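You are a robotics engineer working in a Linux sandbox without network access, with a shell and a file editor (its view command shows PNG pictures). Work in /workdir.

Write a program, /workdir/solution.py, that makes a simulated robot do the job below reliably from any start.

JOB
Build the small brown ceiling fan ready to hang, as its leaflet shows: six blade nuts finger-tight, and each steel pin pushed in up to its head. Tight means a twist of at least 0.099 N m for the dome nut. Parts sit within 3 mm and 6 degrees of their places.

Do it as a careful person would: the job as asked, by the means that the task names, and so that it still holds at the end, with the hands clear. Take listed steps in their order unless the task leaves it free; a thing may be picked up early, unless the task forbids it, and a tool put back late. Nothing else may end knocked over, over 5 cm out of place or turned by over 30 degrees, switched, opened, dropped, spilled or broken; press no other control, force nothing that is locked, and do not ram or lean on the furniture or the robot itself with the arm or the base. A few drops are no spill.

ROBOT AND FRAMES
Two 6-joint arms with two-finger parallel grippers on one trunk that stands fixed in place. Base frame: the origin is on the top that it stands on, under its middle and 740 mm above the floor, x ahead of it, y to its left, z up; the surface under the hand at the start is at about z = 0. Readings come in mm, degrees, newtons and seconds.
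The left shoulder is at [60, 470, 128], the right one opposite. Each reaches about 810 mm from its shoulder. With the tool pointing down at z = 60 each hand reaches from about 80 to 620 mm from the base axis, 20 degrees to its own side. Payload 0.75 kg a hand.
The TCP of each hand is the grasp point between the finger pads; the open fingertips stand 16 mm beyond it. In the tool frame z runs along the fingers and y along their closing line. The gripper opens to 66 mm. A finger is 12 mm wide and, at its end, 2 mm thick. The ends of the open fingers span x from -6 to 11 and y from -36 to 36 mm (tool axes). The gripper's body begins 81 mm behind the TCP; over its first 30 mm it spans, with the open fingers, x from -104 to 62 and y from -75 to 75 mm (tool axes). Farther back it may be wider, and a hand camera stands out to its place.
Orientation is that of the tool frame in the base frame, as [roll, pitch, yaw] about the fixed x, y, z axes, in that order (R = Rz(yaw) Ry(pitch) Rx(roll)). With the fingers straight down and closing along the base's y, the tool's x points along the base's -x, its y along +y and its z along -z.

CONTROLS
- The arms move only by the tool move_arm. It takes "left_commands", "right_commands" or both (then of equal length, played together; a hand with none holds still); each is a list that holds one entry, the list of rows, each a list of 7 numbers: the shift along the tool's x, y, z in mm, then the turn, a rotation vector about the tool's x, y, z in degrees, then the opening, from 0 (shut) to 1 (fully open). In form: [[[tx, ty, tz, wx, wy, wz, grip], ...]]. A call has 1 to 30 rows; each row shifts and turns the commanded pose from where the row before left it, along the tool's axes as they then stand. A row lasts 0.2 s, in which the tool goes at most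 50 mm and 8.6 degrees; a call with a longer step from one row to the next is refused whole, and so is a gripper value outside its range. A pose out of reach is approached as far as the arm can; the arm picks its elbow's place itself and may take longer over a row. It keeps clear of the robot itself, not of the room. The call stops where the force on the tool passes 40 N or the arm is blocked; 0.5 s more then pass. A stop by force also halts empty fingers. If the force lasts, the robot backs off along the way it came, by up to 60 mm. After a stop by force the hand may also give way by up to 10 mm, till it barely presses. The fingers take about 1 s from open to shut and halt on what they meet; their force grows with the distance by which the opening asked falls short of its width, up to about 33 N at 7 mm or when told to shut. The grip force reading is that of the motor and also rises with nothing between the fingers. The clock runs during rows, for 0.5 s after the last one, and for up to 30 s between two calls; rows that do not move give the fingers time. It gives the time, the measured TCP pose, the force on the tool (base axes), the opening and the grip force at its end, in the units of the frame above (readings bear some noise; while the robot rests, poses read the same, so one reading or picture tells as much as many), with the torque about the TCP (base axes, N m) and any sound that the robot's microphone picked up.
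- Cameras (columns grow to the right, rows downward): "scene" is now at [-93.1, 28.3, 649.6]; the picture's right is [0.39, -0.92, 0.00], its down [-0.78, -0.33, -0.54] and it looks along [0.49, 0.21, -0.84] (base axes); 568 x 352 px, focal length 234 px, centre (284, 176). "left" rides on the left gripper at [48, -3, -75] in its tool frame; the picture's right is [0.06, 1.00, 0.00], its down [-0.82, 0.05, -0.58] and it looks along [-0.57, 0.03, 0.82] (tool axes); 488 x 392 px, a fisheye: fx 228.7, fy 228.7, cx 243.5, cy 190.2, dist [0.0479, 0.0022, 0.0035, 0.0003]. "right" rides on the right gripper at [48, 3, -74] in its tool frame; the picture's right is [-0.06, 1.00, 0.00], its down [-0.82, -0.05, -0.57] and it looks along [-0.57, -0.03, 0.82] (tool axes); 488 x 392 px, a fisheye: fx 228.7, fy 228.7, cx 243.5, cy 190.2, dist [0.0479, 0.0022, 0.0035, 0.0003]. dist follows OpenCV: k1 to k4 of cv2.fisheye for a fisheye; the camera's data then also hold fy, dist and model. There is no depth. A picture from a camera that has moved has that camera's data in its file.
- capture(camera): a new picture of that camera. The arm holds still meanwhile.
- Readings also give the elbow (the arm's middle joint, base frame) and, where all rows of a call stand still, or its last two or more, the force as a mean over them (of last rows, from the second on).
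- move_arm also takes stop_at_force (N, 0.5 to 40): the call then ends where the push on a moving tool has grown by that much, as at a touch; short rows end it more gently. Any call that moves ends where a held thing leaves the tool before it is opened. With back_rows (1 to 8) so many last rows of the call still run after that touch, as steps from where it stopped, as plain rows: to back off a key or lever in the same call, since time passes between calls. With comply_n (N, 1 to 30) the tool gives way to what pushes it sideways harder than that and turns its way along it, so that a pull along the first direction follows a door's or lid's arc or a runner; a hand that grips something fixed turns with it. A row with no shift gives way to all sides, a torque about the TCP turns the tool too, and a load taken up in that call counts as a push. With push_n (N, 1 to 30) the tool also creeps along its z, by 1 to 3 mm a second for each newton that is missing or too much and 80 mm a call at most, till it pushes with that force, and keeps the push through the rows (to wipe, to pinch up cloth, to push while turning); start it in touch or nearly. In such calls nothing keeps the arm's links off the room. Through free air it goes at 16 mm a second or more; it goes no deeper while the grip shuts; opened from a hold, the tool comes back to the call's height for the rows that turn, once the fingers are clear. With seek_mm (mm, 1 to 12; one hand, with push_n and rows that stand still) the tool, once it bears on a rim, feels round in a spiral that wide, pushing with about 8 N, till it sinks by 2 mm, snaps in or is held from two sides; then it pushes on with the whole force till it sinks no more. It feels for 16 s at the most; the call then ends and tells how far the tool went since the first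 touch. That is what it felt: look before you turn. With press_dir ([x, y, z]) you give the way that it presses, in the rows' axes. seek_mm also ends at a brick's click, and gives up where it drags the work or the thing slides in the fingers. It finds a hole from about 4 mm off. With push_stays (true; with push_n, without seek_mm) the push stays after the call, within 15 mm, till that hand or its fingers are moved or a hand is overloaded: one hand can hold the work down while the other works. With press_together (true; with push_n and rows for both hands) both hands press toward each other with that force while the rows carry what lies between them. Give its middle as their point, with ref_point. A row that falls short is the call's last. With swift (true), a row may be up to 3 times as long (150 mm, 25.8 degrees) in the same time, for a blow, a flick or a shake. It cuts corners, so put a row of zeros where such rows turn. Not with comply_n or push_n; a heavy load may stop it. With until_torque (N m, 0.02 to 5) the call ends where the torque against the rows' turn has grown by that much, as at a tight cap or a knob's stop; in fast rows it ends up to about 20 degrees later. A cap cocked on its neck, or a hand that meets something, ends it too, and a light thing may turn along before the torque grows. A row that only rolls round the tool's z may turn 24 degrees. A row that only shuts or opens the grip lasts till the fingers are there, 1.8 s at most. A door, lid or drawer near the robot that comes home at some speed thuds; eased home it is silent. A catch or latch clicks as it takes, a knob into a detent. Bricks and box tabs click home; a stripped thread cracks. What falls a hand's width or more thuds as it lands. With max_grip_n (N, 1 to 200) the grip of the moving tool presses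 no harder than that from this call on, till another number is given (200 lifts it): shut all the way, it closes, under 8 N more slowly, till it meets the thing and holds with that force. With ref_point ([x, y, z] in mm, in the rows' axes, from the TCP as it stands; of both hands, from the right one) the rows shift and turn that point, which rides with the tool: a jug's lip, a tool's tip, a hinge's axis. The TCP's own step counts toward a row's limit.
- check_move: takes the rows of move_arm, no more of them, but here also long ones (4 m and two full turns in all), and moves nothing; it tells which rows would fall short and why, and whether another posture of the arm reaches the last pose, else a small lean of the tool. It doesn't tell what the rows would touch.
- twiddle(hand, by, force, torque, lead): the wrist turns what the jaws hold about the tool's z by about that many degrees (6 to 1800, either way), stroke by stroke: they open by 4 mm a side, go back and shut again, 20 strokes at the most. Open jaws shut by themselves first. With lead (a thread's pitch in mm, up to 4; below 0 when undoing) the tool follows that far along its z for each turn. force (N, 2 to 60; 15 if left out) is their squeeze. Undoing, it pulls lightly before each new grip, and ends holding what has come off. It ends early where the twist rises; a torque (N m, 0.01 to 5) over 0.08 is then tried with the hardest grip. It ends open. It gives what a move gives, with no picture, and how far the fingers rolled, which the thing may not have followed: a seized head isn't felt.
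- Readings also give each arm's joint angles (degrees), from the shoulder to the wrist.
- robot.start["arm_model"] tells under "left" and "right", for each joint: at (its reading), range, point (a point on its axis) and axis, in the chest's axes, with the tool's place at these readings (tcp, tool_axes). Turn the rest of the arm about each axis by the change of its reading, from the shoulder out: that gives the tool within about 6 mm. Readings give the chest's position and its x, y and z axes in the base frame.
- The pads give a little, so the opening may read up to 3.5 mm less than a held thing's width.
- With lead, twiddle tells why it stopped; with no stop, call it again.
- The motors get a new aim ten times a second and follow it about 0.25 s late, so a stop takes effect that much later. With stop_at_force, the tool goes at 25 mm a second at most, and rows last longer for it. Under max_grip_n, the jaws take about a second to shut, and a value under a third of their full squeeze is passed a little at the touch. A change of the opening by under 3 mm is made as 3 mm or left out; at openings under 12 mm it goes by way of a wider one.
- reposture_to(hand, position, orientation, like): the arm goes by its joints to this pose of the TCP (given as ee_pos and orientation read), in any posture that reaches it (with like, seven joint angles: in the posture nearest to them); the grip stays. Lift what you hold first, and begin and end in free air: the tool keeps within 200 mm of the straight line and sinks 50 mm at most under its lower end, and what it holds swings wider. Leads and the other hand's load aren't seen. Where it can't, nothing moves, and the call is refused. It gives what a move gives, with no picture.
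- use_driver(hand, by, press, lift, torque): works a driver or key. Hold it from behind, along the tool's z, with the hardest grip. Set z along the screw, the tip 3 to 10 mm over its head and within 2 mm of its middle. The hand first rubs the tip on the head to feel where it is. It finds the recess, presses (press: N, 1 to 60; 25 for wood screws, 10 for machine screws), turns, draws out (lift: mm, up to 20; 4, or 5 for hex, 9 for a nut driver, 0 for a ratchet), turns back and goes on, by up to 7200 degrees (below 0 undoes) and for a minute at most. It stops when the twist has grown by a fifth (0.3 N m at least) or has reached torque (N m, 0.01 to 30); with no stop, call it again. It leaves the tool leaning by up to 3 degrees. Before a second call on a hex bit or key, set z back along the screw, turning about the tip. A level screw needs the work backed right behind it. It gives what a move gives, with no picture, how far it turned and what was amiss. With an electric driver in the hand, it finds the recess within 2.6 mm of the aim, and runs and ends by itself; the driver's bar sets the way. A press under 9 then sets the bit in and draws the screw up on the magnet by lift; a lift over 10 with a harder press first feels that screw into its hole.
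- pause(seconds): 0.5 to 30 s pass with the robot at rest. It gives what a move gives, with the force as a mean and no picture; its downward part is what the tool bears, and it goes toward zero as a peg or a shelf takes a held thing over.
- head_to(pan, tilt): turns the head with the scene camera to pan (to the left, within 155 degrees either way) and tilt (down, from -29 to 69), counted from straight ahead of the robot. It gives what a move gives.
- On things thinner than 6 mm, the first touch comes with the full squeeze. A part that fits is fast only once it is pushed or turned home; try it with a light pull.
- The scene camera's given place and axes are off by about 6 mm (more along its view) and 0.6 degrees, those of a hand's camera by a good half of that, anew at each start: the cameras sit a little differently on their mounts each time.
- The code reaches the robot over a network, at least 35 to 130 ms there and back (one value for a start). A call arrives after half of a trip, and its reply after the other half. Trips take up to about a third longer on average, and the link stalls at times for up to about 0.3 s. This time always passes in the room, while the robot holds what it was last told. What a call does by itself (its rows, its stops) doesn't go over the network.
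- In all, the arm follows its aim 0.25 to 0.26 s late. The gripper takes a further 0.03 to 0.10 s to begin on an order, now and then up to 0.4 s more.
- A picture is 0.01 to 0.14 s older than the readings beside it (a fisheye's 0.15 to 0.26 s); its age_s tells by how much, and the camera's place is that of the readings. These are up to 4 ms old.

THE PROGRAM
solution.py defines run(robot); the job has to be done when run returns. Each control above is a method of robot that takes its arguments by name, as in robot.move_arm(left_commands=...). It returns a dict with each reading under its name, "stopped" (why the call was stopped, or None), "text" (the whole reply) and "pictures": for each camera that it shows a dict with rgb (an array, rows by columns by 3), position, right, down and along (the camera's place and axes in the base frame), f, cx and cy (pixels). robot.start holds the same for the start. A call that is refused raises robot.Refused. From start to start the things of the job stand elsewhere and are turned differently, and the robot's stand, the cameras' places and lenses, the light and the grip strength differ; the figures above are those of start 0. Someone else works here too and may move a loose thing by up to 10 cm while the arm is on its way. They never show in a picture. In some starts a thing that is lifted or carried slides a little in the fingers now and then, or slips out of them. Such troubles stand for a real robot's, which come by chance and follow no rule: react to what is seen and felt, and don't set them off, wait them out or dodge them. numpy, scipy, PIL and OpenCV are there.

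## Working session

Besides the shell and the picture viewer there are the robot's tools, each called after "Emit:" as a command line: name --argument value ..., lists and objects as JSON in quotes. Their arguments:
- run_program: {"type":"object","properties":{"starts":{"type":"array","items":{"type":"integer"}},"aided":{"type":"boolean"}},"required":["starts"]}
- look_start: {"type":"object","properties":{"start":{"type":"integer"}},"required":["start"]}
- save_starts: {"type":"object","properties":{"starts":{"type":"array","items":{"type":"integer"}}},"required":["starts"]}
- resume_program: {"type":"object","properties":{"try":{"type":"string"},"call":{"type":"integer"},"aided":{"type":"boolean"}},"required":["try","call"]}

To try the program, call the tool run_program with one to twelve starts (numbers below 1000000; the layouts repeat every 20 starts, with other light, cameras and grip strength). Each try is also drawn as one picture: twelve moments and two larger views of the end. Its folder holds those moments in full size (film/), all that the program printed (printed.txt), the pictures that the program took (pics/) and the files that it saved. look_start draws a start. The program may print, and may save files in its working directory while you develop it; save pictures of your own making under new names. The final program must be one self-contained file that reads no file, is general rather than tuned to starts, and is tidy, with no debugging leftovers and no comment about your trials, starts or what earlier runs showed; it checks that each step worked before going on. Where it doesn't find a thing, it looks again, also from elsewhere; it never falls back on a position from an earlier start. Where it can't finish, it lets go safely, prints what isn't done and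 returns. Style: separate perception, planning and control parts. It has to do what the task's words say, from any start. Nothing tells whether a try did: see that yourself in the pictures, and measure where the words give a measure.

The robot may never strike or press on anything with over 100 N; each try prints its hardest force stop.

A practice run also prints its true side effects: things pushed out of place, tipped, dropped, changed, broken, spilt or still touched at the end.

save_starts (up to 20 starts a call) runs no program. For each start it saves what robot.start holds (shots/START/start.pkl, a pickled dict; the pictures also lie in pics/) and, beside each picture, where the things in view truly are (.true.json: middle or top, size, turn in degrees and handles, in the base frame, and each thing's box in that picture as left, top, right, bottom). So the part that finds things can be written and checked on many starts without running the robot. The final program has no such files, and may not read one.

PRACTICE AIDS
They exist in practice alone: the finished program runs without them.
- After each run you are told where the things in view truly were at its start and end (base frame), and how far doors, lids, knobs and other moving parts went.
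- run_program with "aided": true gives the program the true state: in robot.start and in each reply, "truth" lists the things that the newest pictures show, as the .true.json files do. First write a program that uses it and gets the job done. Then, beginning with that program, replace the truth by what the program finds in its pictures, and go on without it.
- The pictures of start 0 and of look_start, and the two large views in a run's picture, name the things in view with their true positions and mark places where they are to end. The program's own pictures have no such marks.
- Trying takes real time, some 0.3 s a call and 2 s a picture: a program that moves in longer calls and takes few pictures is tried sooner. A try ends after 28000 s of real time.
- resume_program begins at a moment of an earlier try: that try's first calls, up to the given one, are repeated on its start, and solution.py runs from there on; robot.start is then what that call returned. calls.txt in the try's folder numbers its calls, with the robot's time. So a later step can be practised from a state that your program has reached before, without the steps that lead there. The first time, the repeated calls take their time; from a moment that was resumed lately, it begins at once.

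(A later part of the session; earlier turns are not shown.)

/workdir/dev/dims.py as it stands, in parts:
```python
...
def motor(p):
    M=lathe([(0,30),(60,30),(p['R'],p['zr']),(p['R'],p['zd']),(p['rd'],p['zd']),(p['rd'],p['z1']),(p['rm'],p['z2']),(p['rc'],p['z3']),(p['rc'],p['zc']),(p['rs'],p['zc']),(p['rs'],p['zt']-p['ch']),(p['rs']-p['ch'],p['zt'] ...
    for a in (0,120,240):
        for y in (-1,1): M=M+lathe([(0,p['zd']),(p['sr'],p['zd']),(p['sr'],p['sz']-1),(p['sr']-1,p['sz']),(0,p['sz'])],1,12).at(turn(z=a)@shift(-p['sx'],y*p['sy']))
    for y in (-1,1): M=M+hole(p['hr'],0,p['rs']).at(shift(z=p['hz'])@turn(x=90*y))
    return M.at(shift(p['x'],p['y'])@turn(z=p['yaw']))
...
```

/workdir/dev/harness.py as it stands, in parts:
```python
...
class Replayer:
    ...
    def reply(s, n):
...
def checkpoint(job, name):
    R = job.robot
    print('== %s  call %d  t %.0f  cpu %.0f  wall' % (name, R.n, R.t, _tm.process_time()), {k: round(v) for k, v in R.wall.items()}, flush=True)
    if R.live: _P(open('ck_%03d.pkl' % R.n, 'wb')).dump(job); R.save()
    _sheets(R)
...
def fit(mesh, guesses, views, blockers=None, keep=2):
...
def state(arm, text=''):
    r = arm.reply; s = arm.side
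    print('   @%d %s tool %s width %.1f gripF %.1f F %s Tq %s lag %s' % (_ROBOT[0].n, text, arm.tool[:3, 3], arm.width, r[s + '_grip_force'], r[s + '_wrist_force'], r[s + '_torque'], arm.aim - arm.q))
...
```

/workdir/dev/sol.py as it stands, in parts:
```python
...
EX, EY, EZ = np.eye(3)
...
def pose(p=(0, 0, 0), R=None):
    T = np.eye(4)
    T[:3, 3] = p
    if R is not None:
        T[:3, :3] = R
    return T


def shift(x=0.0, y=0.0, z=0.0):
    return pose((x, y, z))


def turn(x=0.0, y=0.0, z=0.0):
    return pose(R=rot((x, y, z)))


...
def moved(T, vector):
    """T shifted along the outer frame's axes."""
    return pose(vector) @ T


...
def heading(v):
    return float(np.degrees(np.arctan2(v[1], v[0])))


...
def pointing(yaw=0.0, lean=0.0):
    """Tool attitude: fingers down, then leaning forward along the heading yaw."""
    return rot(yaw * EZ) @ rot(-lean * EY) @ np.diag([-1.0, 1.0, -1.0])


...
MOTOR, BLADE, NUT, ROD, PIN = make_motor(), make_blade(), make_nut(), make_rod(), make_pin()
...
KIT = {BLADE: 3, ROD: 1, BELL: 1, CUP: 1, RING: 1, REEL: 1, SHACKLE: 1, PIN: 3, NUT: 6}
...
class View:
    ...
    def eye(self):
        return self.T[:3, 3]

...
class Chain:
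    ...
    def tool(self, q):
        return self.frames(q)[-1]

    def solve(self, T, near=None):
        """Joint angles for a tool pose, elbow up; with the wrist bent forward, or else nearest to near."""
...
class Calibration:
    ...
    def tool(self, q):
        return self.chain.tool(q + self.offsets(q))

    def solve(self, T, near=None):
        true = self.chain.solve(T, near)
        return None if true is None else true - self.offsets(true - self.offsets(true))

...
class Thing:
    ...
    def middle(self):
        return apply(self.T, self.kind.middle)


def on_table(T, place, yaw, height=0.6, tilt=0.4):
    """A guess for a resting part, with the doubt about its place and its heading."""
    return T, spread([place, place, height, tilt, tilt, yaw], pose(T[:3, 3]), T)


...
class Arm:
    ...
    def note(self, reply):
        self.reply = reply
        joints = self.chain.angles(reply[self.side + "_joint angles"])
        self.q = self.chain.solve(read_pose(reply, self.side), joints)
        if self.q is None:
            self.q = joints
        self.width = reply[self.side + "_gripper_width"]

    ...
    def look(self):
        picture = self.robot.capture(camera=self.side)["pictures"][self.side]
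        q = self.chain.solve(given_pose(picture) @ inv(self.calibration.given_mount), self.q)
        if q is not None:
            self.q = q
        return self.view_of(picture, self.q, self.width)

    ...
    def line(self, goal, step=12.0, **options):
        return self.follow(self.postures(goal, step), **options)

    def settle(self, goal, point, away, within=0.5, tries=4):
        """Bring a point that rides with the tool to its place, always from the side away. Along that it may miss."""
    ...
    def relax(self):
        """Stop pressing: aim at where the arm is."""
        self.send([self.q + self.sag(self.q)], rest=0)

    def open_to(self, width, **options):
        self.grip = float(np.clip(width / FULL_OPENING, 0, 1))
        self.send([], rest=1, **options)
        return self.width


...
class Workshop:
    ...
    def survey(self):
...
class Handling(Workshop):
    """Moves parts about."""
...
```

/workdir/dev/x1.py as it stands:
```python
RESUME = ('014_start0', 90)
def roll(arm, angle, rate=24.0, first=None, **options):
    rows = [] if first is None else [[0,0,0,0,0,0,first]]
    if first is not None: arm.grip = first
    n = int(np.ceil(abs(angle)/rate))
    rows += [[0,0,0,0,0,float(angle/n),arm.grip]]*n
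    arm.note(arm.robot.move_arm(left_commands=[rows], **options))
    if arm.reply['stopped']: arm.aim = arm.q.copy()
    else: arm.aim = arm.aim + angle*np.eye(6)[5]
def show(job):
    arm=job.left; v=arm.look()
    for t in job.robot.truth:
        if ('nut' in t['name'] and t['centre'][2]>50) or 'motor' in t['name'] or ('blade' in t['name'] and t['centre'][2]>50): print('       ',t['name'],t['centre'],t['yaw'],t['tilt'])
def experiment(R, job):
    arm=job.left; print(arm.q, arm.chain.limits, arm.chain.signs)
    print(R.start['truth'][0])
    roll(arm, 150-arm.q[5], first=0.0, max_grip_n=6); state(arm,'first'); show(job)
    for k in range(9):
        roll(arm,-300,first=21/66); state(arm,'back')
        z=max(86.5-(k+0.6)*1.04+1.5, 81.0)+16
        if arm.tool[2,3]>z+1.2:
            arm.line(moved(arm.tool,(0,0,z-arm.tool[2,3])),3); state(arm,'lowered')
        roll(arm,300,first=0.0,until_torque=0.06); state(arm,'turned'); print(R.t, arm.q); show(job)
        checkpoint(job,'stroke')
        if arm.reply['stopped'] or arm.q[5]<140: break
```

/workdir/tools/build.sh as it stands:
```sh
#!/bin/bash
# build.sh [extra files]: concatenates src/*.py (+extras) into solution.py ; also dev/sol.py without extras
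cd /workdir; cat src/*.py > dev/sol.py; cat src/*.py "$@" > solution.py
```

View /workdir/view/a.png

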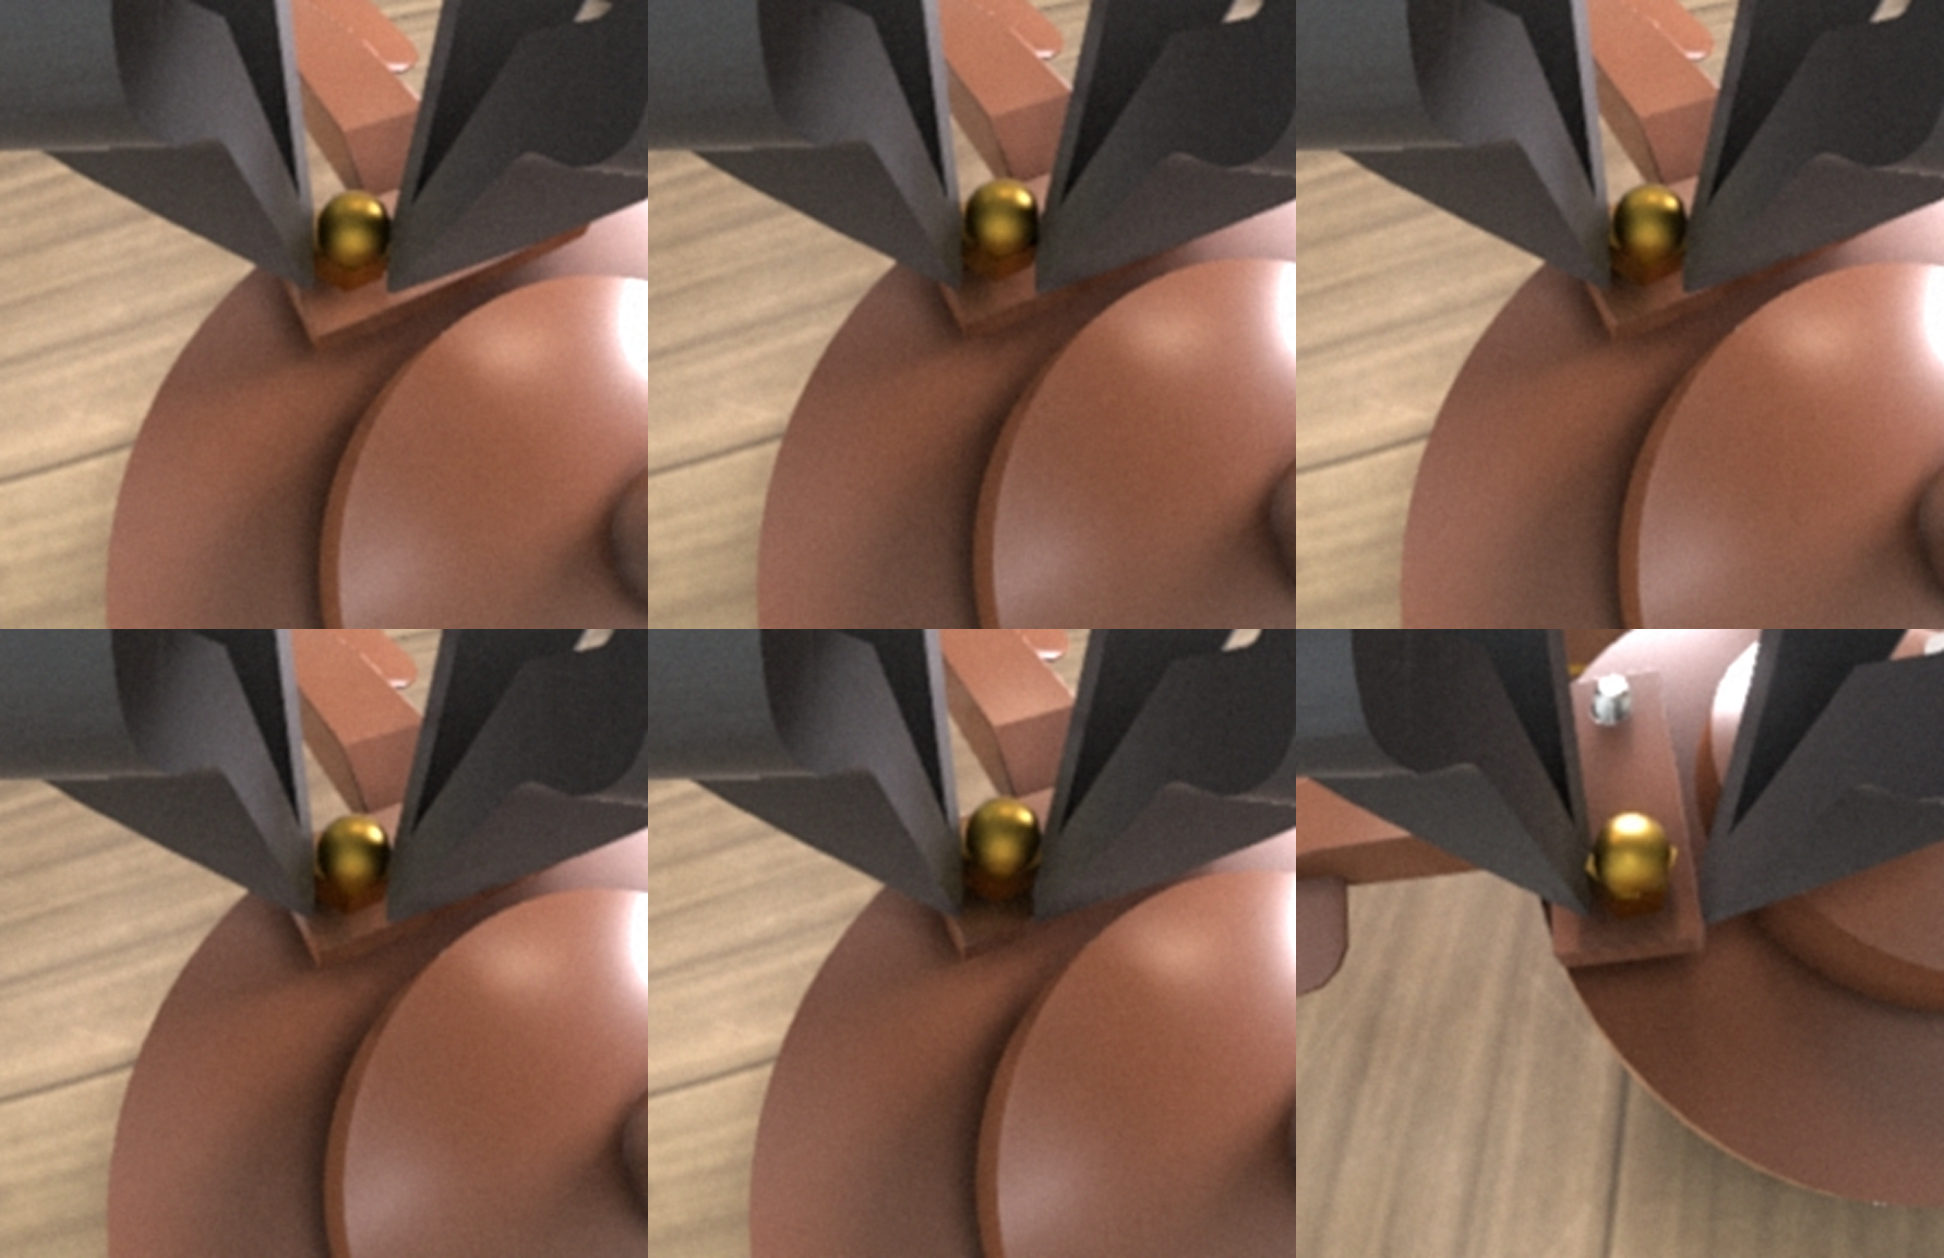

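```bash
cd /workdir && python - <<'E'
s=open('dev/x1.py').read()
s=s[:s.index('def experiment')].replace("('014_start0', 90)","('015_start0', 102)")+'''
def experiment(R, job):
    arm=job.left
    for k in range(6):
        roll(arm,-150-arm.q[5],first=21/66); state(arm,'back')
        if k==1:
            arm.aim=arm.chain.solve(moved(arm.chain.tool(arm.aim),(0,0,-2.5)),arm.aim); rows=[[0,0,2.5,0,0,0,arm.grip]]
            arm.note(R.move_arm(left_commands=[rows])); state(arm,'lowered')
        roll(arm,300,first=0.0,until_torque=0.06); state(arm,'turned'); print(R.t, arm.q); show(job)
        checkpoint(job,'stroke')
        if arm.reply['stopped'] or arm.q[5]<140: break
    arm.open_to(0,max_grip_n=200); state(arm,'hard')
    for tq in (0.1,0.15,0.2):
        roll(arm,45,rate=1.5,until_torque=tq); state(arm,'tightened'); print(R.t, arm.q); show(job)
        checkpoint(job,'tight')
'''
open('dev/x1.py','w').write(s)
E
tools/build.sh dev/harness.py dev/x1.py
```

```text
(no output)
```

Emit:
resume_program --try "015_start0" --call 102 --aided true

```text
start 0: the program ran to its end; ended at 245 s after 20 calls; force stops 0; side effects: none; picture: runs/016_start0/film.png
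truly, at the start (base frame, mm): short fan blade middle [310.0, -4.0, 8.0], turned -1.0 degrees; short fan blade middle [344.0, -115.0, 8.0], turned 2.0 degrees; short fan blade middle [482.0, -231.0, 8.0], turned -1.0 degrees; down rod middle [385.0, 490.0, 105.0], turned -90.0 degrees; steel pin middle [440.0, 410.0, 15.0], turned -177.0 degrees; bell canopy middle [220.0, 323.0, 33.0], turned -90.0 degrees; trim ring middle [355.0, 342.0, 6.0], turned -76.0 degrees; cup canopy middle [261.0, 456.0, 27.0], turned -79.0 degrees; shackle middle [380.0, 401.0, 31.0], turned -59.0 degrees; steel pin middle [480.0, 410.0, 15.0], turned -3.0 degrees; rubber reel middle [430.0, 335.0, 23.0], turned 0.0 degrees; steel pin middle [520.0, 410.0, 15.0], turned -177.0 degrees; dome nut middle [393.0, 209.0, 8.0], turned -83.0 degrees; dome nut middle [468.0, 296.0, 8.0], turned -92.0 degrees; dome nut middle [497.0, 230.0, 8.0], turned -88.0 degrees; dome nut middle [474.0, 196.0, 8.0], turned -126.0 degrees
truly, at the end (base frame, mm): short fan blade middle [155.0, 158.0, 80.0], turned 177.0 degrees; short fan blade middle [344.0, -115.0, 8.0], turned 2.0 degrees; short fan blade middle [482.0, -231.0, 8.0], turned -1.0 degrees; down rod middle [385.0, 490.0, 105.0], turned -90.0 degrees; steel pin middle [440.0, 410.0, 15.0], turned -177.0 degrees; bell canopy middle [220.0, 323.0, 33.0], turned -90.0 degrees; trim ring middle [355.0, 342.0, 6.0], turned -76.0 degrees; cup canopy middle [261.0, 456.0, 27.0], turned -79.0 degrees; shackle middle [380.0, 401.0, 31.0], turned -59.0 degrees; steel pin middle [480.0, 410.0, 15.0], turned -3.0 degrees; rubber reel middle [430.0, 335.0, 23.0], turned 0.0 degrees; steel pin middle [520.0, 410.0, 15.0], turned -177.0 degrees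; dome nut middle [263.0, 131.0, 86.0], turned -145.0 degrees; dome nut middle [497.0, 230.0, 8.0], turned -88.0 degrees; dome nut middle [474.0, 196.0, 8.0], turned -126.0 degrees; dome nut middle [407.0, 90.0, 8.0], turned -67.0 degrees
 blade [157.0, 146.0, 77.0] -179.0 2
        dome nut [266.0, 126.0, 87.0] 124.0 0
        studded fan motor [335.0, 150.0, 84.0] -89.0 0
== stroke  call 112  t 221  cpu 1  wall {'move_arm': 35, 'capture': 5}
   @113 back tool [271.87 124.72  99.62] width 20.9 gripF 0.1 F [-0.6, -0.1, 0.6] Tq [0.05, -0.04, -0.03] lag [ 0.07 -0.47  0.04  0.23  0.15 -0.89]
   #114 move_arm: stopped in row 14 (left hand): the torque grew by the amount asked; the commanded pose is now the measured one
   @114 turned tool [279.49 126.    99.43] width 12.2 gripF 1.3 F [3.6, -1.2, -1.3] Tq [-0.09, -0.12, -0.05] lag [0. 0. 0. 0. 0. 0.]
229.2 [-57.79  15.02  94.89   0.27  74.75 128.57]
        short fan blade [157.0, 146.0, 80.0] -179.0 0
        dome nut [266.0, 126.0, 86.0] -141.0 0
        studded fan motor [334.0, 150.0, 84.0] -89.0 0
== stroke  call 115  t 229  cpu 1  wall {'move_arm': 42, 'capture': 7}
   @116 hard tool [279.39 126.2   99.52] width 11.3 gripF 32.7 F [2.1, -1.2, -0.5] Tq [-0.34, -0.1, -0.05] lag [ 0.02 -0.    0.02 -0.05 -0.1   0.14]
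   #117 move_arm: stopped in row 21 (left hand): the torque grew by the amount asked; the commanded pose is now the measured one
   @117 tightened tool [278.6  125.74  99.5 ] width 6.7 gripF 32.9 F [1.6, -1.5, -1.1] Tq [-0.02, -0.03, 0.01] lag [0. 0. 0. 0. 0. 0.]
235.8 [-57.83  15.03  94.86   0.09  74.85 156.16]
        short fan blade [155.0, 155.0, 80.0] 178.0 0
        dome nut [264.0, 130.0, 86.0] -143.0 0
        studded fan motor [333.0, 150.0, 84.0] -92.0 0
== tight  call 118  t 236  cpu 1  wall {'move_arm': 49, 'capture': 8}
   #119 move_arm: stopped in row 4 (left hand): the held thing left the tool; the commanded pose is now the measured one
   @119 tightened tool [277.58 123.21 100.24] width 0.0 gripF 11.8 F [0.7, -0.8, -1.2] Tq [-0.01, -0.02, -0.01] lag [0. 0. 0. 0. 0. 0.]
238.0 [-58.07  15.01  94.73  -0.05  74.6  160.54]
        short fan blade [155.0, 158.0, 80.0] 177.0 0
        studded fan motor [332.0, 150.0, 84.0] -93.0 0
== tight  call 120  t 238  cpu 1  wall {'move_arm': 51, 'capture': 10}
   @121 tightened tool [254.3  109.78 100.46] width 0.0 gripF 11.5 F [-1.0, -0.2, -0.6] Tq [-0.12, -0.01, 0.0] lag [ 6.05  0.1  -0.29 -4.89  0.17 30.22]
244.8 [-64.12  14.9   95.01   4.83  74.42 175.32]
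        short fan blade [155.0, 158.0, 80.0] 177.0 0
        dome nut [263.0, 131.0, 86.0] -145.0 0
== tight  call 122  t 245  cpu 1  wall {'move_arm': 58, 'capture': 11}
calls 122 t 244.8 cpu 1 {'move_arm': 58, 'capture': 11}
```

```bash
cd /workdir; cat runs/016*/printed.txt | cut -c1-300 | head -70
```

```text
   @103 back tool [272.68 123.9  101.86] width 20.9 gripF 0.0 F [1.3, -1.5, 1.1] Tq [0.04, 0.1, 0.01] lag [ 0.04 -0.51  0.06  0.2   0.45 -0.38]
   @104 turned tool [274.86 125.49 101.76] width 12.8 gripF 7.0 F [1.3, 0.7, 0.9] Tq [0.01, 0.0, 0.09] lag [-0.24 -0.52  0.05 -0.02  0.41  0.59]
200.5 [-58.39  14.89  94.62   0.28  75.75 149.58]
        short fan blade [157.0, 146.0, 69.0] -179.0 8
        dome nut [267.0, 126.0, 89.0] 6.0 0
        studded fan motor [335.0, 150.0, 84.0] -89.0 0
== stroke  call 105  t 200  cpu 1  wall {'move_arm': 13, 'capture': 2}
   @106 back tool [272.18 124.71 101.82] width 20.9 gripF 0.1 F [0.9, 0.1, -0.2] Tq [0.07, 0.01, -0.01] lag [ 0.06 -0.57  0.12  0.18  0.09 -0.62]
   @107 lowered tool [272.67 123.8  101.06] width 20.9 gripF 0.0 F [0.8, -1.1, 1.1] Tq [0.11, 0.01, -0.06] lag [ 0.07 -0.42  0.27  0.17  0.15 -0.53]
   @108 turned tool [275.05 125.59 100.07] width 12.8 gripF 7.3 F [1.5, -0.3, 0.3] Tq [0.07, -0.01, 0.04] lag [-0.25 -0.38  0.02 -0.05  0.44  0.11]
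211.0 [-58.37  14.92  94.92   0.31  75.28 150.29]
        short fan blade [157.0, 146.0, 72.0] -179.0 5
        dome nut [266.0, 126.0, 88.0] 66.0 0
        studded fan motor [335.0, 150.0, 84.0] -89.0 0
== stroke  call 109  t 211  cpu 1  wall {'move_arm': 25, 'capture': 3}
   @110 back tool [272.07 124.61  99.74] width 20.9 gripF 0.0 F [0.3, 0.5, -0.4] Tq [-0.09, -0.07, 0.0] lag [ 0.05 -0.41 -0.01  0.23  0.29 -0.65]
   @111 turned tool [274.44 125.9   99.56] width 12.8 gripF 6.1 F [0.6, 1.3, 0.1] Tq [-0.15, -0.04, 0.04] lag [-0.21 -0.4  -0.06 -0.04  0.4   0.25]
220.8 [-58.42  14.94  95.01   0.3   75.32 149.75]
        short fan blade [157.0, 146.0, 77.0] -179.0 2
        dome nut [266.0, 126.0, 87.0] 124.0 0
        studded fan motor [335.0, 150.0, 84.0] -89.0 0
== stroke  call 112  t 221  cpu 1  wall {'move_arm': 35, 'capture': 5}
   @113 back tool [271.87 124.72  99.62] width 20.9 gripF 0.1 F [-0.6, -0.1, 0.6] Tq [0.05, -0.04, -0.03] lag [ 0.07 -0.47  0.04  0.23  0.15 -0.89]
   #114 move_arm: stopped in row 14 (left hand): the torque grew by the amount asked; the commanded pose is now the measured one
   @114 turned tool [279.49 126.    99.43] width 12.2 gripF 1.3 F [3.6, -1.2, -1.3] Tq [-0.09, -0.12, -0.05] lag [0. 0. 0. 0. 0. 0.]
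229.2 [-57.79  15.02  94.89   0.27  74.75 128.57]
        short fan blade [157.0, 146.0, 80.0] -179.0 0
        dome nut [266.0, 126.0, 86.0] -141.0 0
        studded fan motor [334.0, 150.0, 84.0] -89.0 0
== stroke  call 115  t 229  cpu 1  wall {'move_arm': 42, 'capture': 7}
   @116 hard tool [279.39 126.2   99.52] width 11.3 gripF 32.7 F [2.1, -1.2, -0.5] Tq [-0.34, -0.1, -0.05] lag [ 0.02 -0.    0.02 -0.05 -0.1   0.14]
   #117 move_arm: stopped in row 21 (left hand): the torque grew by the amount asked; the commanded pose is now the measured one
   @117 tightened tool [278.6  125.74  99.5 ] width 6.7 gripF 32.9 F [1.6, -1.5, -1.1] Tq [-0.02, -0.03, 0.01] lag [0. 0. 0. 0. 0. 0.]
235.8 [-57.83  15.03  94.86   0.09  74.85 156.16]
        short fan blade [155.0, 155.0, 80.0] 178.0 0
        dome nut [264.0, 130.0, 86.0] -143.0 0
        studded fan motor [333.0, 150.0, 84.0] -92.0 0
== tight  call 118  t 236  cpu 1  wall {'move_arm': 49, 'capture': 8}
   #119 move_arm: stopped in row 4 (left hand): the held thing left the tool; the commanded pose is now the measured one
   @119 tightened tool [277.58 123.21 100.24] width 0.0 gripF 11.8 F [0.7, -0.8, -1.2] Tq [-0.01, -0.02, -0.01] lag [0. 0. 0. 0. 0. 0.]
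238.0 [-58.07  15.01  94.73  -0.05  74.6  160.54]
        short fan blade [155.0, 158.0, 80.0] 177.0 0
        studded fan motor [332.0, 150.0, 84.0] -93.0 0
== tight  call 120  t 238  cpu 1  wall {'move_arm': 51, 'capture': 10}
   @121 tightened tool [254.3  109.78 100.46] width 0.0 gripF 11.5 F [-1.0, -0.2, -0.6] Tq [-0.12, -0.01, 0.0] lag [ 6.05  0.1  -0.29 -4.89  0.17 30.22]
244.8 [-64.12  14.9   95.01   4.83  74.42 175.32]
        short fan blade [155.0, 158.0, 80.0] 177.0 0
        dome nut [263.0, 131.0, 86.0] -145.0 0
== tight  call 122  t 245  cpu 1  wall {'move_arm': 58, 'capture': 11}
calls 122 t 244.8 cpu 1 {'move_arm': 58, 'capture': 11}
```

```bash
cd /workdir && python - <<'E'
s=open('dev/x1.py').read()
s=s[:s.index('def experiment')].replace("('015_start0', 102)","('016_start0', 112)")+'''
def experiment(R, job):
    arm=job.left
    roll(arm,-150-arm.q[5],first=21/66); state(arm,'back')
    roll(arm,300,rate=12,first=0.0,until_torque=0.04); state(arm,'turned'); print(R.t, arm.q); show(job)
    roll(arm,-120-8,first=23/66); state(arm,'back')
    v=arm.look(); 
    G=shift(273.3,127.8,78.4)@turn(z=-141)
    f=fit(NUT.mesh,[on_table(G,2,10,0.3,0.1)],[v]); print(f.T[:3,3], heading(f.T[:3,0]), heading(arm.tool[:3,0]))
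    tool=pose(f.T[:3,3]+(0,0,2.0),pointing(heading(-arm.tool[:3,0])))@shift(-4,0,-16)
    arm.line(moved(tool,(0,0,2)),3); print(arm.settle(tool,(0,0,12),EZ,0.7)); state(arm,'set'); arm.relax()
    arm.open_to(0,max_grip_n=200); state(arm,'hard'); show(job)
    checkpoint(job,'gripped')
    for k in range(10):
        arm.note(R.move_arm(left_commands=[[[0,0,0,0,0,1.0,0]]+[[0]*7]*4])); arm.aim=arm.aim+np.eye(6)[5]; state(arm,'step'); print(arm.q)
        if k%2: show(job)
'''
open('dev/x1.py','w').write(s)
E
tools/build.sh dev/harness.py dev/x1.py
```

```text
(no output)
```

Emit:
resume_program --try "016_start0" --call 112 --aided true

```text
start 0: the program ran to its end; ended at 260 s after 26 calls; force stops 0; side effects: sf nut is still touched; picture: runs/017_start0/film.png
truly, at the start (base frame, mm): short fan blade middle [310.0, -4.0, 8.0], turned -1.0 degrees; short fan blade middle [344.0, -115.0, 8.0], turned 2.0 degrees; short fan blade middle [482.0, -231.0, 8.0], turned -1.0 degrees; down rod middle [385.0, 490.0, 105.0], turned -90.0 degrees; steel pin middle [440.0, 410.0, 15.0], turned -177.0 degrees; bell canopy middle [220.0, 323.0, 33.0], turned -90.0 degrees; trim ring middle [355.0, 342.0, 6.0], turned -76.0 degrees; cup canopy middle [261.0, 456.0, 27.0], turned -79.0 degrees; shackle middle [380.0, 401.0, 31.0], turned -59.0 degrees; steel pin middle [480.0, 410.0, 15.0], turned -3.0 degrees; rubber reel middle [430.0, 335.0, 23.0], turned 0.0 degrees; steel pin middle [520.0, 410.0, 15.0], turned -177.0 degrees; dome nut middle [393.0, 209.0, 8.0], turned -83.0 degrees; dome nut middle [468.0, 296.0, 8.0], turned -92.0 degrees; dome nut middle [497.0, 230.0, 8.0], turned -88.0 degrees; dome nut middle [474.0, 196.0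, 8.0], turned -126.0 degrees
truly, at the end (base frame, mm): short fan blade middle [157.0, 146.0, 80.0], turned -179.0 degrees; short fan blade middle [344.0, -115.0, 8.0], turned 2.0 degrees; short fan blade middle [482.0, -231.0, 8.0], turned -1.0 degrees; down rod middle [385.0, 490.0, 105.0], turned -90.0 degrees; bell canopy middle [220.0, 323.0, 33.0], turned -90.0 degrees; trim ring middle [355.0, 342.0, 6.0], turned -76.0 degrees; cup canopy middle [261.0, 456.0, 27.0], turned -79.0 degrees; shackle middle [380.0, 401.0, 31.0], turned -59.0 degrees; rubber reel middle [430.0, 335.0, 23.0], turned 0.0 degrees; steel pin middle [520.0, 410.0, 15.0], turned -177.0 degrees; dome nut middle [266.0, 126.0, 86.0], turned -136.0 degrees; dome nut middle [497.0, 230.0, 8.0], turned -88.0 degrees; dome nut middle [474.0, 196.0, 8.0], turned -126.0 degrees; dome nut middle [407.0, 90.0, 8.0], turned -67.0 degrees; studded fan motor middle [335.0, 150.0, 84.0], turned -89.0 degrees; red lead middle [295.0, -522.0, 3.0]
ep tool [277.2  123.88  97.56] width 12.2 gripF 32.5 F [-2.1, 2.1, -0.1] Tq [-0.21, -0.05, -0.05] lag [ 0.07 -0.52  0.11  0.   -0.2   0.07]
[-57.73  13.43  97.56  -0.78  70.78 -16.42]
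        short fan blade [157.0, 146.0, 80.0] -179.0 0
        dome nut [266.0, 126.0, 86.0] -131.0 0
   @127 step tool [277.19 123.87  97.66] width 12.2 gripF 33.4 F [-1.3, 1.6, 0.7] Tq [-0.19, 0.0, 0.06] lag [ 0.12 -0.54  0.15 -0.12 -0.27  0.56]
[-57.79  13.44  97.52  -0.66  70.84 -15.92]
   @128 step tool [277.2  123.88  97.56] width 12.2 gripF 33.2 F [0.6, -1.4, 0.4] Tq [-0.12, -0.08, 0.04] lag [ 0.04 -0.52  0.1   0.06 -0.19  0.62]
[-57.71  13.42  97.57  -0.84  70.76 -14.98]
        short fan blade [157.0, 146.0, 80.0] -179.0 0
        dome nut [266.0, 126.0, 86.0] -131.0 0
        studded fan motor [335.0, 150.0, 84.0] -89.0 0
   @130 step tool [277.1  123.78  97.66] width 12.2 gripF 32.9 F [0.4, -0.6, 0.2] Tq [-0.12, -0.07, 0.05] lag [ 0.03 -0.51  0.12  0.12 -0.21  0.29]
[-57.7   13.42  97.56  -0.9   70.78 -13.65]
   @131 step tool [277.09 123.78  97.66] width 12.2 gripF 32.4 F [0.2, -1.9, -1.0] Tq [-0.02, 0.12, 0.08] lag [ 0.08 -0.53  0.14  0.01 -0.24  0.99]
[-57.75  13.43  97.53  -0.78  70.81 -13.34]
        short fan blade [157.0, 146.0, 80.0] -179.0 0
        dome nut [266.0, 126.0, 86.0] -133.0 0
        studded fan motor [335.0, 150.0, 84.0] -89.0 0
   @133 step tool [276.99 123.78  97.55] width 12.2 gripF 33.0 F [-1.0, -1.9, 0.1] Tq [-0.09, -0.05, -0.01] lag [ 0.07 -0.52  0.11  0.07 -0.21  0.65]
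[-57.73  13.43  97.56  -0.84  70.79 -12.01]
   @134 step tool [277.   123.68  97.55] width 12.2 gripF 33.7 F [0.0, -1.1, -0.5] Tq [-0.13, -0.04, -0.02] lag [ 0.05 -0.54  0.13  0.13 -0.22  0.31]
[-57.71  13.44  97.54  -0.9   70.79 -10.67]
        short fan blade [157.0, 146.0, 80.0] -179.0 0
        dome nut [266.0, 126.0, 86.0] -135.0 0
        studded fan motor [335.0, 150.0, 84.0] -89.0 0
   @136 step tool [276.89 123.67  97.55] width 12.2 gripF 33.4 F [0.7, -2.0, 0.0] Tq [-0.02, 0.02, 0.07] lag [ 0.11 -0.54  0.14  0.01 -0.24  1.01]
[-57.78  13.45  97.53  -0.79  70.82 -10.37]
   @137 step tool [276.89 123.68  97.55] width 12.2 gripF 32.8 F [0.6, 0.2, 0.9] Tq [0.01, -0.05, 0.05] lag [ 0.08 -0.54  0.14  0.07 -0.24  0.76]
[-57.75  13.45  97.53  -0.85  70.81  -9.12]
        short fan blade [157.0, 146.0, 80.0] -179.0 0
        dome nut [266.0, 126.0, 86.0] -136.0 0
        studded fan motor [335.0, 150.0, 84.0] -89.0 0
calls 138 t 260.2 cpu 1 {'move_arm': 42, 'capture': 12}
```

```bash
cd /workdir; cat runs/017*/printed.txt | cut -c1-300 | head -70
```

```text
   @113 back tool [271.86 124.81  99.43] width 20.9 gripF 0.0 F [-0.2, 0.7, 0.2] Tq [0.03, 0.03, -0.01] lag [ 0.1  -0.44 -0.04  0.16  0.26 -0.65]
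   #114 move_arm: stopped in row 24 (left hand): the torque grew by the amount asked; the commanded pose is now the measured one
   @114 turned tool [273.74 125.66  99.55] width 13.0 gripF 7.2 F [1.1, -0.6, 0.9] Tq [-0.04, 0.02, 0.04] lag [0. 0. 0. 0. 0. 0.]
233.3 [-58.45  15.01  94.9    0.17  75.52 108.81]
        short fan blade [157.0, 146.0, 80.0] -179.0 0
        dome nut [266.0, 126.0, 86.0] -135.0 0
        studded fan motor [335.0, 150.0, 84.0] -89.0 0
   @116 back tool [273.65 125.8   99.69] width 22.9 gripF 0.0 F [0.1, 0.2, -0.9] Tq [0.04, 0.02, 0.0] lag [ 0.04  0.03 -0.03 -0.07 -0.04 -0.16]
   #117 experiment s0.66 n119 c0.74  moved(tool axes) [-2.39 -1.   -0.34 -0.65 -0.62 12.11]
[274.14 126.71  78.56] -153.1470862209112 142.52747713148665
   settle 2 calls -> 0.66
0.6571119559536266
   @120 set tool [277.7  123.98  97.88] width 22.9 gripF 0.1 F [-0.7, -0.4, 1.0] Tq [0.03, -0.01, -0.01] lag [-0.01  0.25 -0.03 -0.    0.23 -0.11]
   @122 hard tool [277.21 123.99  97.56] width 12.5 gripF 33.1 F [-2.1, 1.6, 0.3] Tq [-0.09, -0.12, -0.08] lag [-0.01 -0.48  0.04  0.15 -0.13 -0.46]
        short fan blade [157.0, 146.0, 80.0] -179.0 0
        dome nut [266.0, 126.0, 86.0] -134.0 0
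== gripped  call 123  t 243  cpu 1  wall {'move_arm': 21, 'capture': 5}
   @124 step tool [277.19 123.87  97.57] width 12.2 gripF 33.5 F [-1.4, 1.4, 0.3] Tq [-0.07, 0.0, -0.03] lag [ 0.11 -0.47  0.04 -0.09 -0.11  0.24]
[-57.78  13.38  97.63  -0.69  70.68 -17.6 ]
   @125 step tool [277.2  123.88  97.56] width 12.2 gripF 32.5 F [-2.1, 2.1, -0.1] Tq [-0.21, -0.05, -0.05] lag [ 0.07 -0.52  0.11  0.   -0.2   0.07]
[-57.73  13.43  97.56  -0.78  70.78 -16.42]
        short fan blade [157.0, 146.0, 80.0] -179.0 0
        dome nut [266.0, 126.0, 86.0] -131.0 0
   @127 step tool [277.19 123.87  97.66] width 12.2 gripF 33.4 F [-1.3, 1.6, 0.7] Tq [-0.19, 0.0, 0.06] lag [ 0.12 -0.54  0.15 -0.12 -0.27  0.56]
[-57.79  13.44  97.52  -0.66  70.84 -15.92]
   @128 step tool [277.2  123.88  97.56] width 12.2 gripF 33.2 F [0.6, -1.4, 0.4] Tq [-0.12, -0.08, 0.04] lag [ 0.04 -0.52  0.1   0.06 -0.19  0.62]
[-57.71  13.42  97.57  -0.84  70.76 -14.98]
        short fan blade [157.0, 146.0, 80.0] -179.0 0
        dome nut [266.0, 126.0, 86.0] -131.0 0
        studded fan motor [335.0, 150.0, 84.0] -89.0 0
   @130 step tool [277.1  123.78  97.66] width 12.2 gripF 32.9 F [0.4, -0.6, 0.2] Tq [-0.12, -0.07, 0.05] lag [ 0.03 -0.51  0.12  0.12 -0.21  0.29]
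[-57.7   13.42  97.56  -0.9   70.78 -13.65]
   @131 step tool [277.09 123.78  97.66] width 12.2 gripF 32.4 F [0.2, -1.9, -1.0] Tq [-0.02, 0.12, 0.08] lag [ 0.08 -0.53  0.14  0.01 -0.24  0.99]
[-57.75  13.43  97.53  -0.78  70.81 -13.34]
        short fan blade [157.0, 146.0, 80.0] -179.0 0
        dome nut [266.0, 126.0, 86.0] -133.0 0
        studded fan motor [335.0, 150.0, 84.0] -89.0 0
   @133 step tool [276.99 123.78  97.55] width 12.2 gripF 33.0 F [-1.0, -1.9, 0.1] Tq [-0.09, -0.05, -0.01] lag [ 0.07 -0.52  0.11  0.07 -0.21  0.65]
[-57.73  13.43  97.56  -0.84  70.79 -12.01]
   @134 step tool [277.   123.68  97.55] width 12.2 gripF 33.7 F [0.0, -1.1, -0.5] Tq [-0.13, -0.04, -0.02] lag [ 0.05 -0.54  0.13  0.13 -0.22  0.31]
[-57.71  13.44  97.54  -0.9   70.79 -10.67]
        short fan blade [157.0, 146.0, 80.0] -179.0 0
        dome nut [266.0, 126.0, 86.0] -135.0 0
        studded fan motor [335.0, 150.0, 84.0] -89.0 0
   @136 step tool [276.89 123.67  97.55] width 12.2 gripF 33.4 F [0.7, -2.0, 0.0] Tq [-0.02, 0.02, 0.07] lag [ 0.11 -0.54  0.14  0.01 -0.24  1.01]
[-57.78  13.45  97.53  -0.79  70.82 -10.37]
   @137 step tool [276.89 123.68  97.55] width 12.2 gripF 32.8 F [0.6, 0.2, 0.9] Tq [0.01, -0.05, 0.05] lag [ 0.08 -0.54  0.14  0.07 -0.24  0.76]
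[-57.75  13.45  97.53  -0.85  70.81  -9.12]
        short fan blade [157.0, 146.0, 80.0] -179.0 0
        dome nut [266.0, 126.0, 86.0] -136.0 0
        studded fan motor [335.0, 150.0, 84.0] -89.0 0
calls 138 t 260.2 cpu 1 {'move_arm': 42, 'capture': 12}
```

```bash
cd /workdir && python - <<'E'
s=open('dev/x1.py').read()
s=s[:s.index('def experiment')].replace("('016_start0', 112)","('017_start0', 123)")+'''
def experiment(R, job):
    arm=job.left
    for k in range(22):
        a=8.0 if k==0 else 2.0
        arm.note(R.move_arm(left_commands=[[[0,0,0,0,0,a/2,0]]*2+[[0]*7]*4])); arm.aim=arm.aim+a*np.eye(6)[5]; state(arm,'step %.1f'%arm.q[5])
        if k%2: show(job)
'''
open('dev/x1.py','w').write(s)
E
tools/build.sh dev/harness.py dev/x1.py
```

```text
(no output)
```

Emit:
resume_program --try "017_start0" --call 123 --aided true

```text
start 0: the program ran to its end; ended at 285 s after 33 calls; force stops 0; side effects: sf nut is still touched; picture: runs/018_start0/film.png
truly, at the start (base frame, mm): short fan blade middle [310.0, -4.0, 8.0], turned -1.0 degrees; short fan blade middle [344.0, -115.0, 8.0], turned 2.0 degrees; short fan blade middle [482.0, -231.0, 8.0], turned -1.0 degrees; down rod middle [385.0, 490.0, 105.0], turned -90.0 degrees; steel pin middle [440.0, 410.0, 15.0], turned -177.0 degrees; bell canopy middle [220.0, 323.0, 33.0], turned -90.0 degrees; trim ring middle [355.0, 342.0, 6.0], turned -76.0 degrees; cup canopy middle [261.0, 456.0, 27.0], turned -79.0 degrees; shackle middle [380.0, 401.0, 31.0], turned -59.0 degrees; steel pin middle [480.0, 410.0, 15.0], turned -3.0 degrees; rubber reel middle [430.0, 335.0, 23.0], turned 0.0 degrees; steel pin middle [520.0, 410.0, 15.0], turned -177.0 degrees; dome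 nut middle [393.0, 209.0, 8.0], turned -83.0 degrees; dome nut middle [468.0, 296.0, 8.0], turned -92.0 degrees; dome nut middle [497.0, 230.0, 8.0], turned -88.0 degrees; dome nut middle [474.0, 196.0, 8.0], turned -126.0 degrees
truly, at the end (base frame, mm): short fan blade middle [157.0, 148.0, 80.0], turned -180.0 degrees; short fan blade middle [344.0, -115.0, 8.0], turned 2.0 degrees; short fan blade middle [482.0, -231.0, 8.0], turned -1.0 degrees; down rod middle [385.0, 490.0, 105.0], turned -90.0 degrees; bell canopy middle [220.0, 323.0, 33.0], turned -90.0 degrees; trim ring middle [355.0, 342.0, 6.0], turned -76.0 degrees; cup canopy middle [261.0, 456.0, 27.0], turned -79.0 degrees; shackle middle [380.0, 401.0, 31.0], turned -59.0 degrees; rubber reel middle [430.0, 335.0, 23.0], turned 0.0 degrees; steel pin middle [520.0, 410.0, 15.0], turned -177.0 degrees; dome nut middle [266.0, 127.0, 86.0], turned -159.0 degrees; dome nut middle [497.0, 230.0, 8.0], turned -88.0 degrees; dome nut middle [474.0, 196.0, 8.0], turned -126.0 degrees; dome nut middle [407.0, 90.0, 8.0], turned -67.0 degrees; dome nut middle [508.0, 48.0, 8.0], turned -95.0 degrees; studded fan motor middle [335.0, 150.0, 84.0], turned -89.0 degrees
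 [157.0, 147.0, 80.0] -179.0 0
        dome nut [266.0, 126.0, 86.0] -152.0 0
        studded fan motor [335.0, 150.0, 84.0] -89.0 0
   @142 step 11.9 tool [275.37 123.07  97.74] width 12.5 gripF 33.3 F [-1.5, -0.1, -0.1] Tq [-0.1, -0.14, 0.27] lag [ 0.19 -0.51  0.13  0.34 -0.32  1.79]
   @143 step 13.5 tool [275.37 122.96  97.74] width 12.5 gripF 33.0 F [-1.5, -0.8, 0.0] Tq [-0.16, -0.03, 0.33] lag [ 0.21 -0.49  0.1   0.31 -0.24  2.12]
        short fan blade [157.0, 147.0, 80.0] -179.0 0
        dome nut [266.0, 126.0, 86.0] -155.0 0
        studded fan motor [335.0, 150.0, 84.0] -89.0 0
   @145 step 15.4 tool [275.16 122.86  97.74] width 12.5 gripF 33.4 F [-1.1, -2.0, 0.6] Tq [0.1, 0.0, 0.33] lag [ 0.22 -0.52  0.14  0.34 -0.32  2.22]
   @146 step 17.4 tool [275.06 122.96  97.73] width 12.5 gripF 32.8 F [-1.1, -0.9, 0.7] Tq [-0.13, -0.01, 0.31] lag [ 0.26 -0.52  0.14  0.28 -0.35  2.28]
        short fan blade [157.0, 147.0, 80.0] -179.0 0
        dome nut [266.0, 126.0, 86.0] -156.0 0
        studded fan motor [335.0, 150.0, 84.0] -89.0 0
   @148 step 19.6 tool [274.96 122.76  97.73] width 12.8 gripF 33.2 F [-0.6, 0.2, 0.2] Tq [-0.07, -0.01, 0.29] lag [ 0.26 -0.52  0.15  0.33 -0.33  2.06]
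   @149 step 21.4 tool [274.85 122.76  97.74] width 12.8 gripF 33.1 F [-2.4, -0.3, -0.7] Tq [-0.12, -0.02, 0.28] lag [ 0.28 -0.48  0.08  0.31 -0.25  2.19]
        short fan blade [157.0, 147.0, 80.0] -180.0 0
        dome nut [266.0, 126.0, 86.0] -157.0 0
        studded fan motor [335.0, 150.0, 84.0] -89.0 0
   @151 step 23.7 tool [274.75 123.26  97.63] width 13.0 gripF 33.2 F [-3.2, 1.5, -0.5] Tq [-0.21, -0.16, 0.24] lag [ 0.25 -0.45  0.02  0.33 -0.29  1.95]
   @152 step 26.0 tool [274.64 123.06  97.54] width 13.3 gripF 33.2 F [-2.0, -1.8, 2.1] Tq [0.14, 0.08, 0.25] lag [ 0.29 -0.45 -0.01  0.3  -0.22  1.61]
        short fan blade [157.0, 147.0, 80.0] -180.0 0
        dome nut [266.0, 127.0, 86.0] -158.0 0
        studded fan motor [335.0, 150.0, 84.0] -89.0 0
   @154 step 27.7 tool [274.44 123.16  97.63] width 13.3 gripF 33.2 F [-3.5, 1.6, -0.6] Tq [-0.1, -0.12, 0.25] lag [ 0.29 -0.45  0.02  0.33 -0.32  1.99]
   @155 step 29.7 tool [274.34 122.96  97.53] width 13.3 gripF 32.9 F [-1.8, -1.3, 2.4] Tq [0.11, 0.05, 0.24] lag [ 0.33 -0.45 -0.    0.31 -0.25  1.93]
        short fan blade [157.0, 148.0, 80.0] -180.0 0
        dome nut [266.0, 127.0, 86.0] -159.0 0
        studded fan motor [335.0, 150.0, 84.0] -89.0 0
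calls 156 t 285.0 cpu 1 {'move_arm': 73, 'capture': 17}
```

```bash
cd /workdir; cat runs/018*/printed.txt | cut -c1-300 | head -40 | grep -v motor
```

```text
   @124 step -10.8 tool [276.9  123.88  97.45] width 12.2 gripF 33.1 F [-0.9, -0.8, 0.0] Tq [-0.21, -0.01, 0.05] lag [ 0.04 -0.51  0.06  0.13 -0.18  0.4 ]
   @125 step -9.0 tool [276.79 123.78  97.45] width 12.2 gripF 33.2 F [-0.6, -0.3, 0.8] Tq [-0.05, -0.11, 0.15] lag [ 0.09 -0.53  0.1   0.07 -0.22  0.67]
        short fan blade [157.0, 146.0, 80.0] -179.0 0
        dome nut [266.0, 126.0, 86.0] -137.0 0
   @127 step -7.3 tool [276.48 123.66  97.56] width 12.2 gripF 33.1 F [0.4, -1.0, -0.3] Tq [-0.09, 0.0, 0.15] lag [ 0.17 -0.46  0.02  0.   -0.13  0.97]
   @128 step -5.2 tool [276.39 123.67  97.66] width 12.2 gripF 33.6 F [-1.0, 0.4, -0.2] Tq [-0.09, -0.04, 0.06] lag [ 0.11 -0.45  0.02  0.15 -0.15  0.87]
        short fan blade [157.0, 146.0, 80.0] -179.0 0
        dome nut [266.0, 126.0, 86.0] -140.0 0
   @130 step -3.5 tool [276.28 123.57  97.66] width 12.2 gripF 33.1 F [-0.3, -0.6, -0.6] Tq [-0.12, 0.04, 0.11] lag [ 0.16 -0.47  0.05  0.09 -0.19  1.14]
   @131 step -1.5 tool [276.18 123.57  97.65] width 12.2 gripF 33.2 F [-0.7, -1.7, 0.1] Tq [-0.17, 0.02, 0.1] lag [ 0.15 -0.48  0.06  0.13 -0.21  1.12]
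        short fan blade [157.0, 146.0, 80.0] -179.0 0
        dome nut [266.0, 126.0, 86.0] -143.0 0
   @133 step -0.0 tool [275.98 123.46  97.65] width 12.2 gripF 32.6 F [-2.1, 0.8, -0.8] Tq [-0.15, -0.05, 0.18] lag [ 0.2  -0.49  0.07  0.08 -0.24  1.69]
   @134 step 2.1 tool [275.87 123.25  97.75] width 12.2 gripF 32.7 F [-1.1, -1.2, 0.3] Tq [-0.05, 0.11, 0.17] lag [ 0.27 -0.52  0.14  0.01 -0.3   1.57]
        short fan blade [157.0, 146.0, 80.0] -179.0 0
        dome nut [266.0, 126.0, 86.0] -146.0 0
   @136 step 4.1 tool [275.77 123.16  97.75] width 12.2 gripF 32.7 F [-1.0, 0.1, -1.1] Tq [-0.07, 0.02, 0.16] lag [ 0.21 -0.48  0.09  0.16 -0.23  1.57]
   @137 step 5.8 tool [275.67 123.15  97.75] width 12.2 gripF 33.2 F [-1.9, -0.6, 0.6] Tq [-0.09, -0.04, 0.23] lag [ 0.25 -0.49  0.1   0.1  -0.26  1.83]
        short fan blade [157.0, 146.0, 80.0] -179.0 0
        dome nut [266.0, 126.0, 86.0] -149.0 0
   @139 step 7.8 tool [275.57 123.16  97.76] width 12.2 gripF 32.4 F [-1.2, -0.4, 0.4] Tq [-0.05, 0.14, 0.25] lag [ 0.24 -0.45  0.04  0.16 -0.18  1.8 ]
   @140 step 9.6 tool [275.46 123.15  97.76] width 12.2 gripF 33.0 F [-0.4, -1.7, 0.1] Tq [-0.26, -0.1, 0.29] lag [ 0.28 -0.45  0.05  0.1  -0.21  2.06]
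        short fan blade [157.0, 147.0, 80.0] -179.0 0
        dome nut [266.0, 126.0, 86.0] -152.0 0
   @142 step 11.9 tool [275.37 123.07  97.74] width 12.5 gripF 33.3 F [-1.5, -0.1, -0.1] Tq [-0.1, -0.14, 0.27] lag [ 0.19 -0.51  0.13  0.34 -0.32  1.79]
   @143 step 13.5 tool [275.37 122.96  97.74] width 12.5 gripF 33.0 F [-1.5, -0.8, 0.0] Tq [-0.16, -0.03, 0.33] lag [ 0.21 -0.49  0.1   0.31 -0.24  2.12]
        short fan blade [157.0, 147.0, 80.0] -179.0 0
        dome nut [266.0, 126.0, 86.0] -155.0 0
   @145 step 15.4 tool [275.16 122.86  97.74] width 12.5 gripF 33.4 F [-1.1, -2.0, 0.6] Tq [0.1, 0.0, 0.33] lag [ 0.22 -0.52  0.14  0.34 -0.32  2.22]
   @146 step 17.4 tool [275.06 122.96  97.73] width 12.5 gripF 32.8 F [-1.1, -0.9, 0.7] Tq [-0.13, -0.01, 0.31] lag [ 0.26 -0.52  0.14  0.28 -0.35  2.28]
        short fan blade [157.0, 147.0, 80.0] -179.0 0
        dome nut [266.0, 126.0, 86.0] -156.0 0
```

```bash
cd /workdir
cp dev/x1.py dev/x_nut.py; cat > dev/x1.py <<'E'
NAMES={'blade':'blade','rod':'rod','pin':'pin','bell':'bell','ring':'ring','cup':'cup','shackle':'shackle','reel':'reel','nut':'nut','motor':'motor'}
def compare(job, truths):
    off=None
    for t in job.room.things:
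        key=[k for k in NAMES if k in t.kind.name][0]
        c=[u for u in truths if key in u['name']]
        if not c: print('  no truth for',t.kind.name,t.middle); continue
        u=min(c,key=lambda u:np.linalg.norm(np.array(u['centre'][:2])-t.middle[:2]))
        d=t.middle-u['centre']
        if off is None: off=d*(1,1,0)
        print('  %-12s %s err %s yaw %.0f / %.0f'%(t.kind.name,t.middle,d-off,heading(t.T[:3,0]),u['yaw']))
    print('  offset',off,'missing',{k.name:n-sum(t.kind is k for t in job.room.things) for k,n in KIT.items() if n!=sum(t.kind is k for t in job.room.things)})
def experiment(R, job):
    job=Handling(R)
    job.views=job.survey()
    truths=[u for r in R.log.values() for u in ((r if isinstance(r,dict) else r[2]).get('truth') or [])]
    compare(job,truths)
    checkpoint(job,'surveyed')
E
tools/build.sh dev/harness.py dev/x1.py
```

```text
(no output)
```

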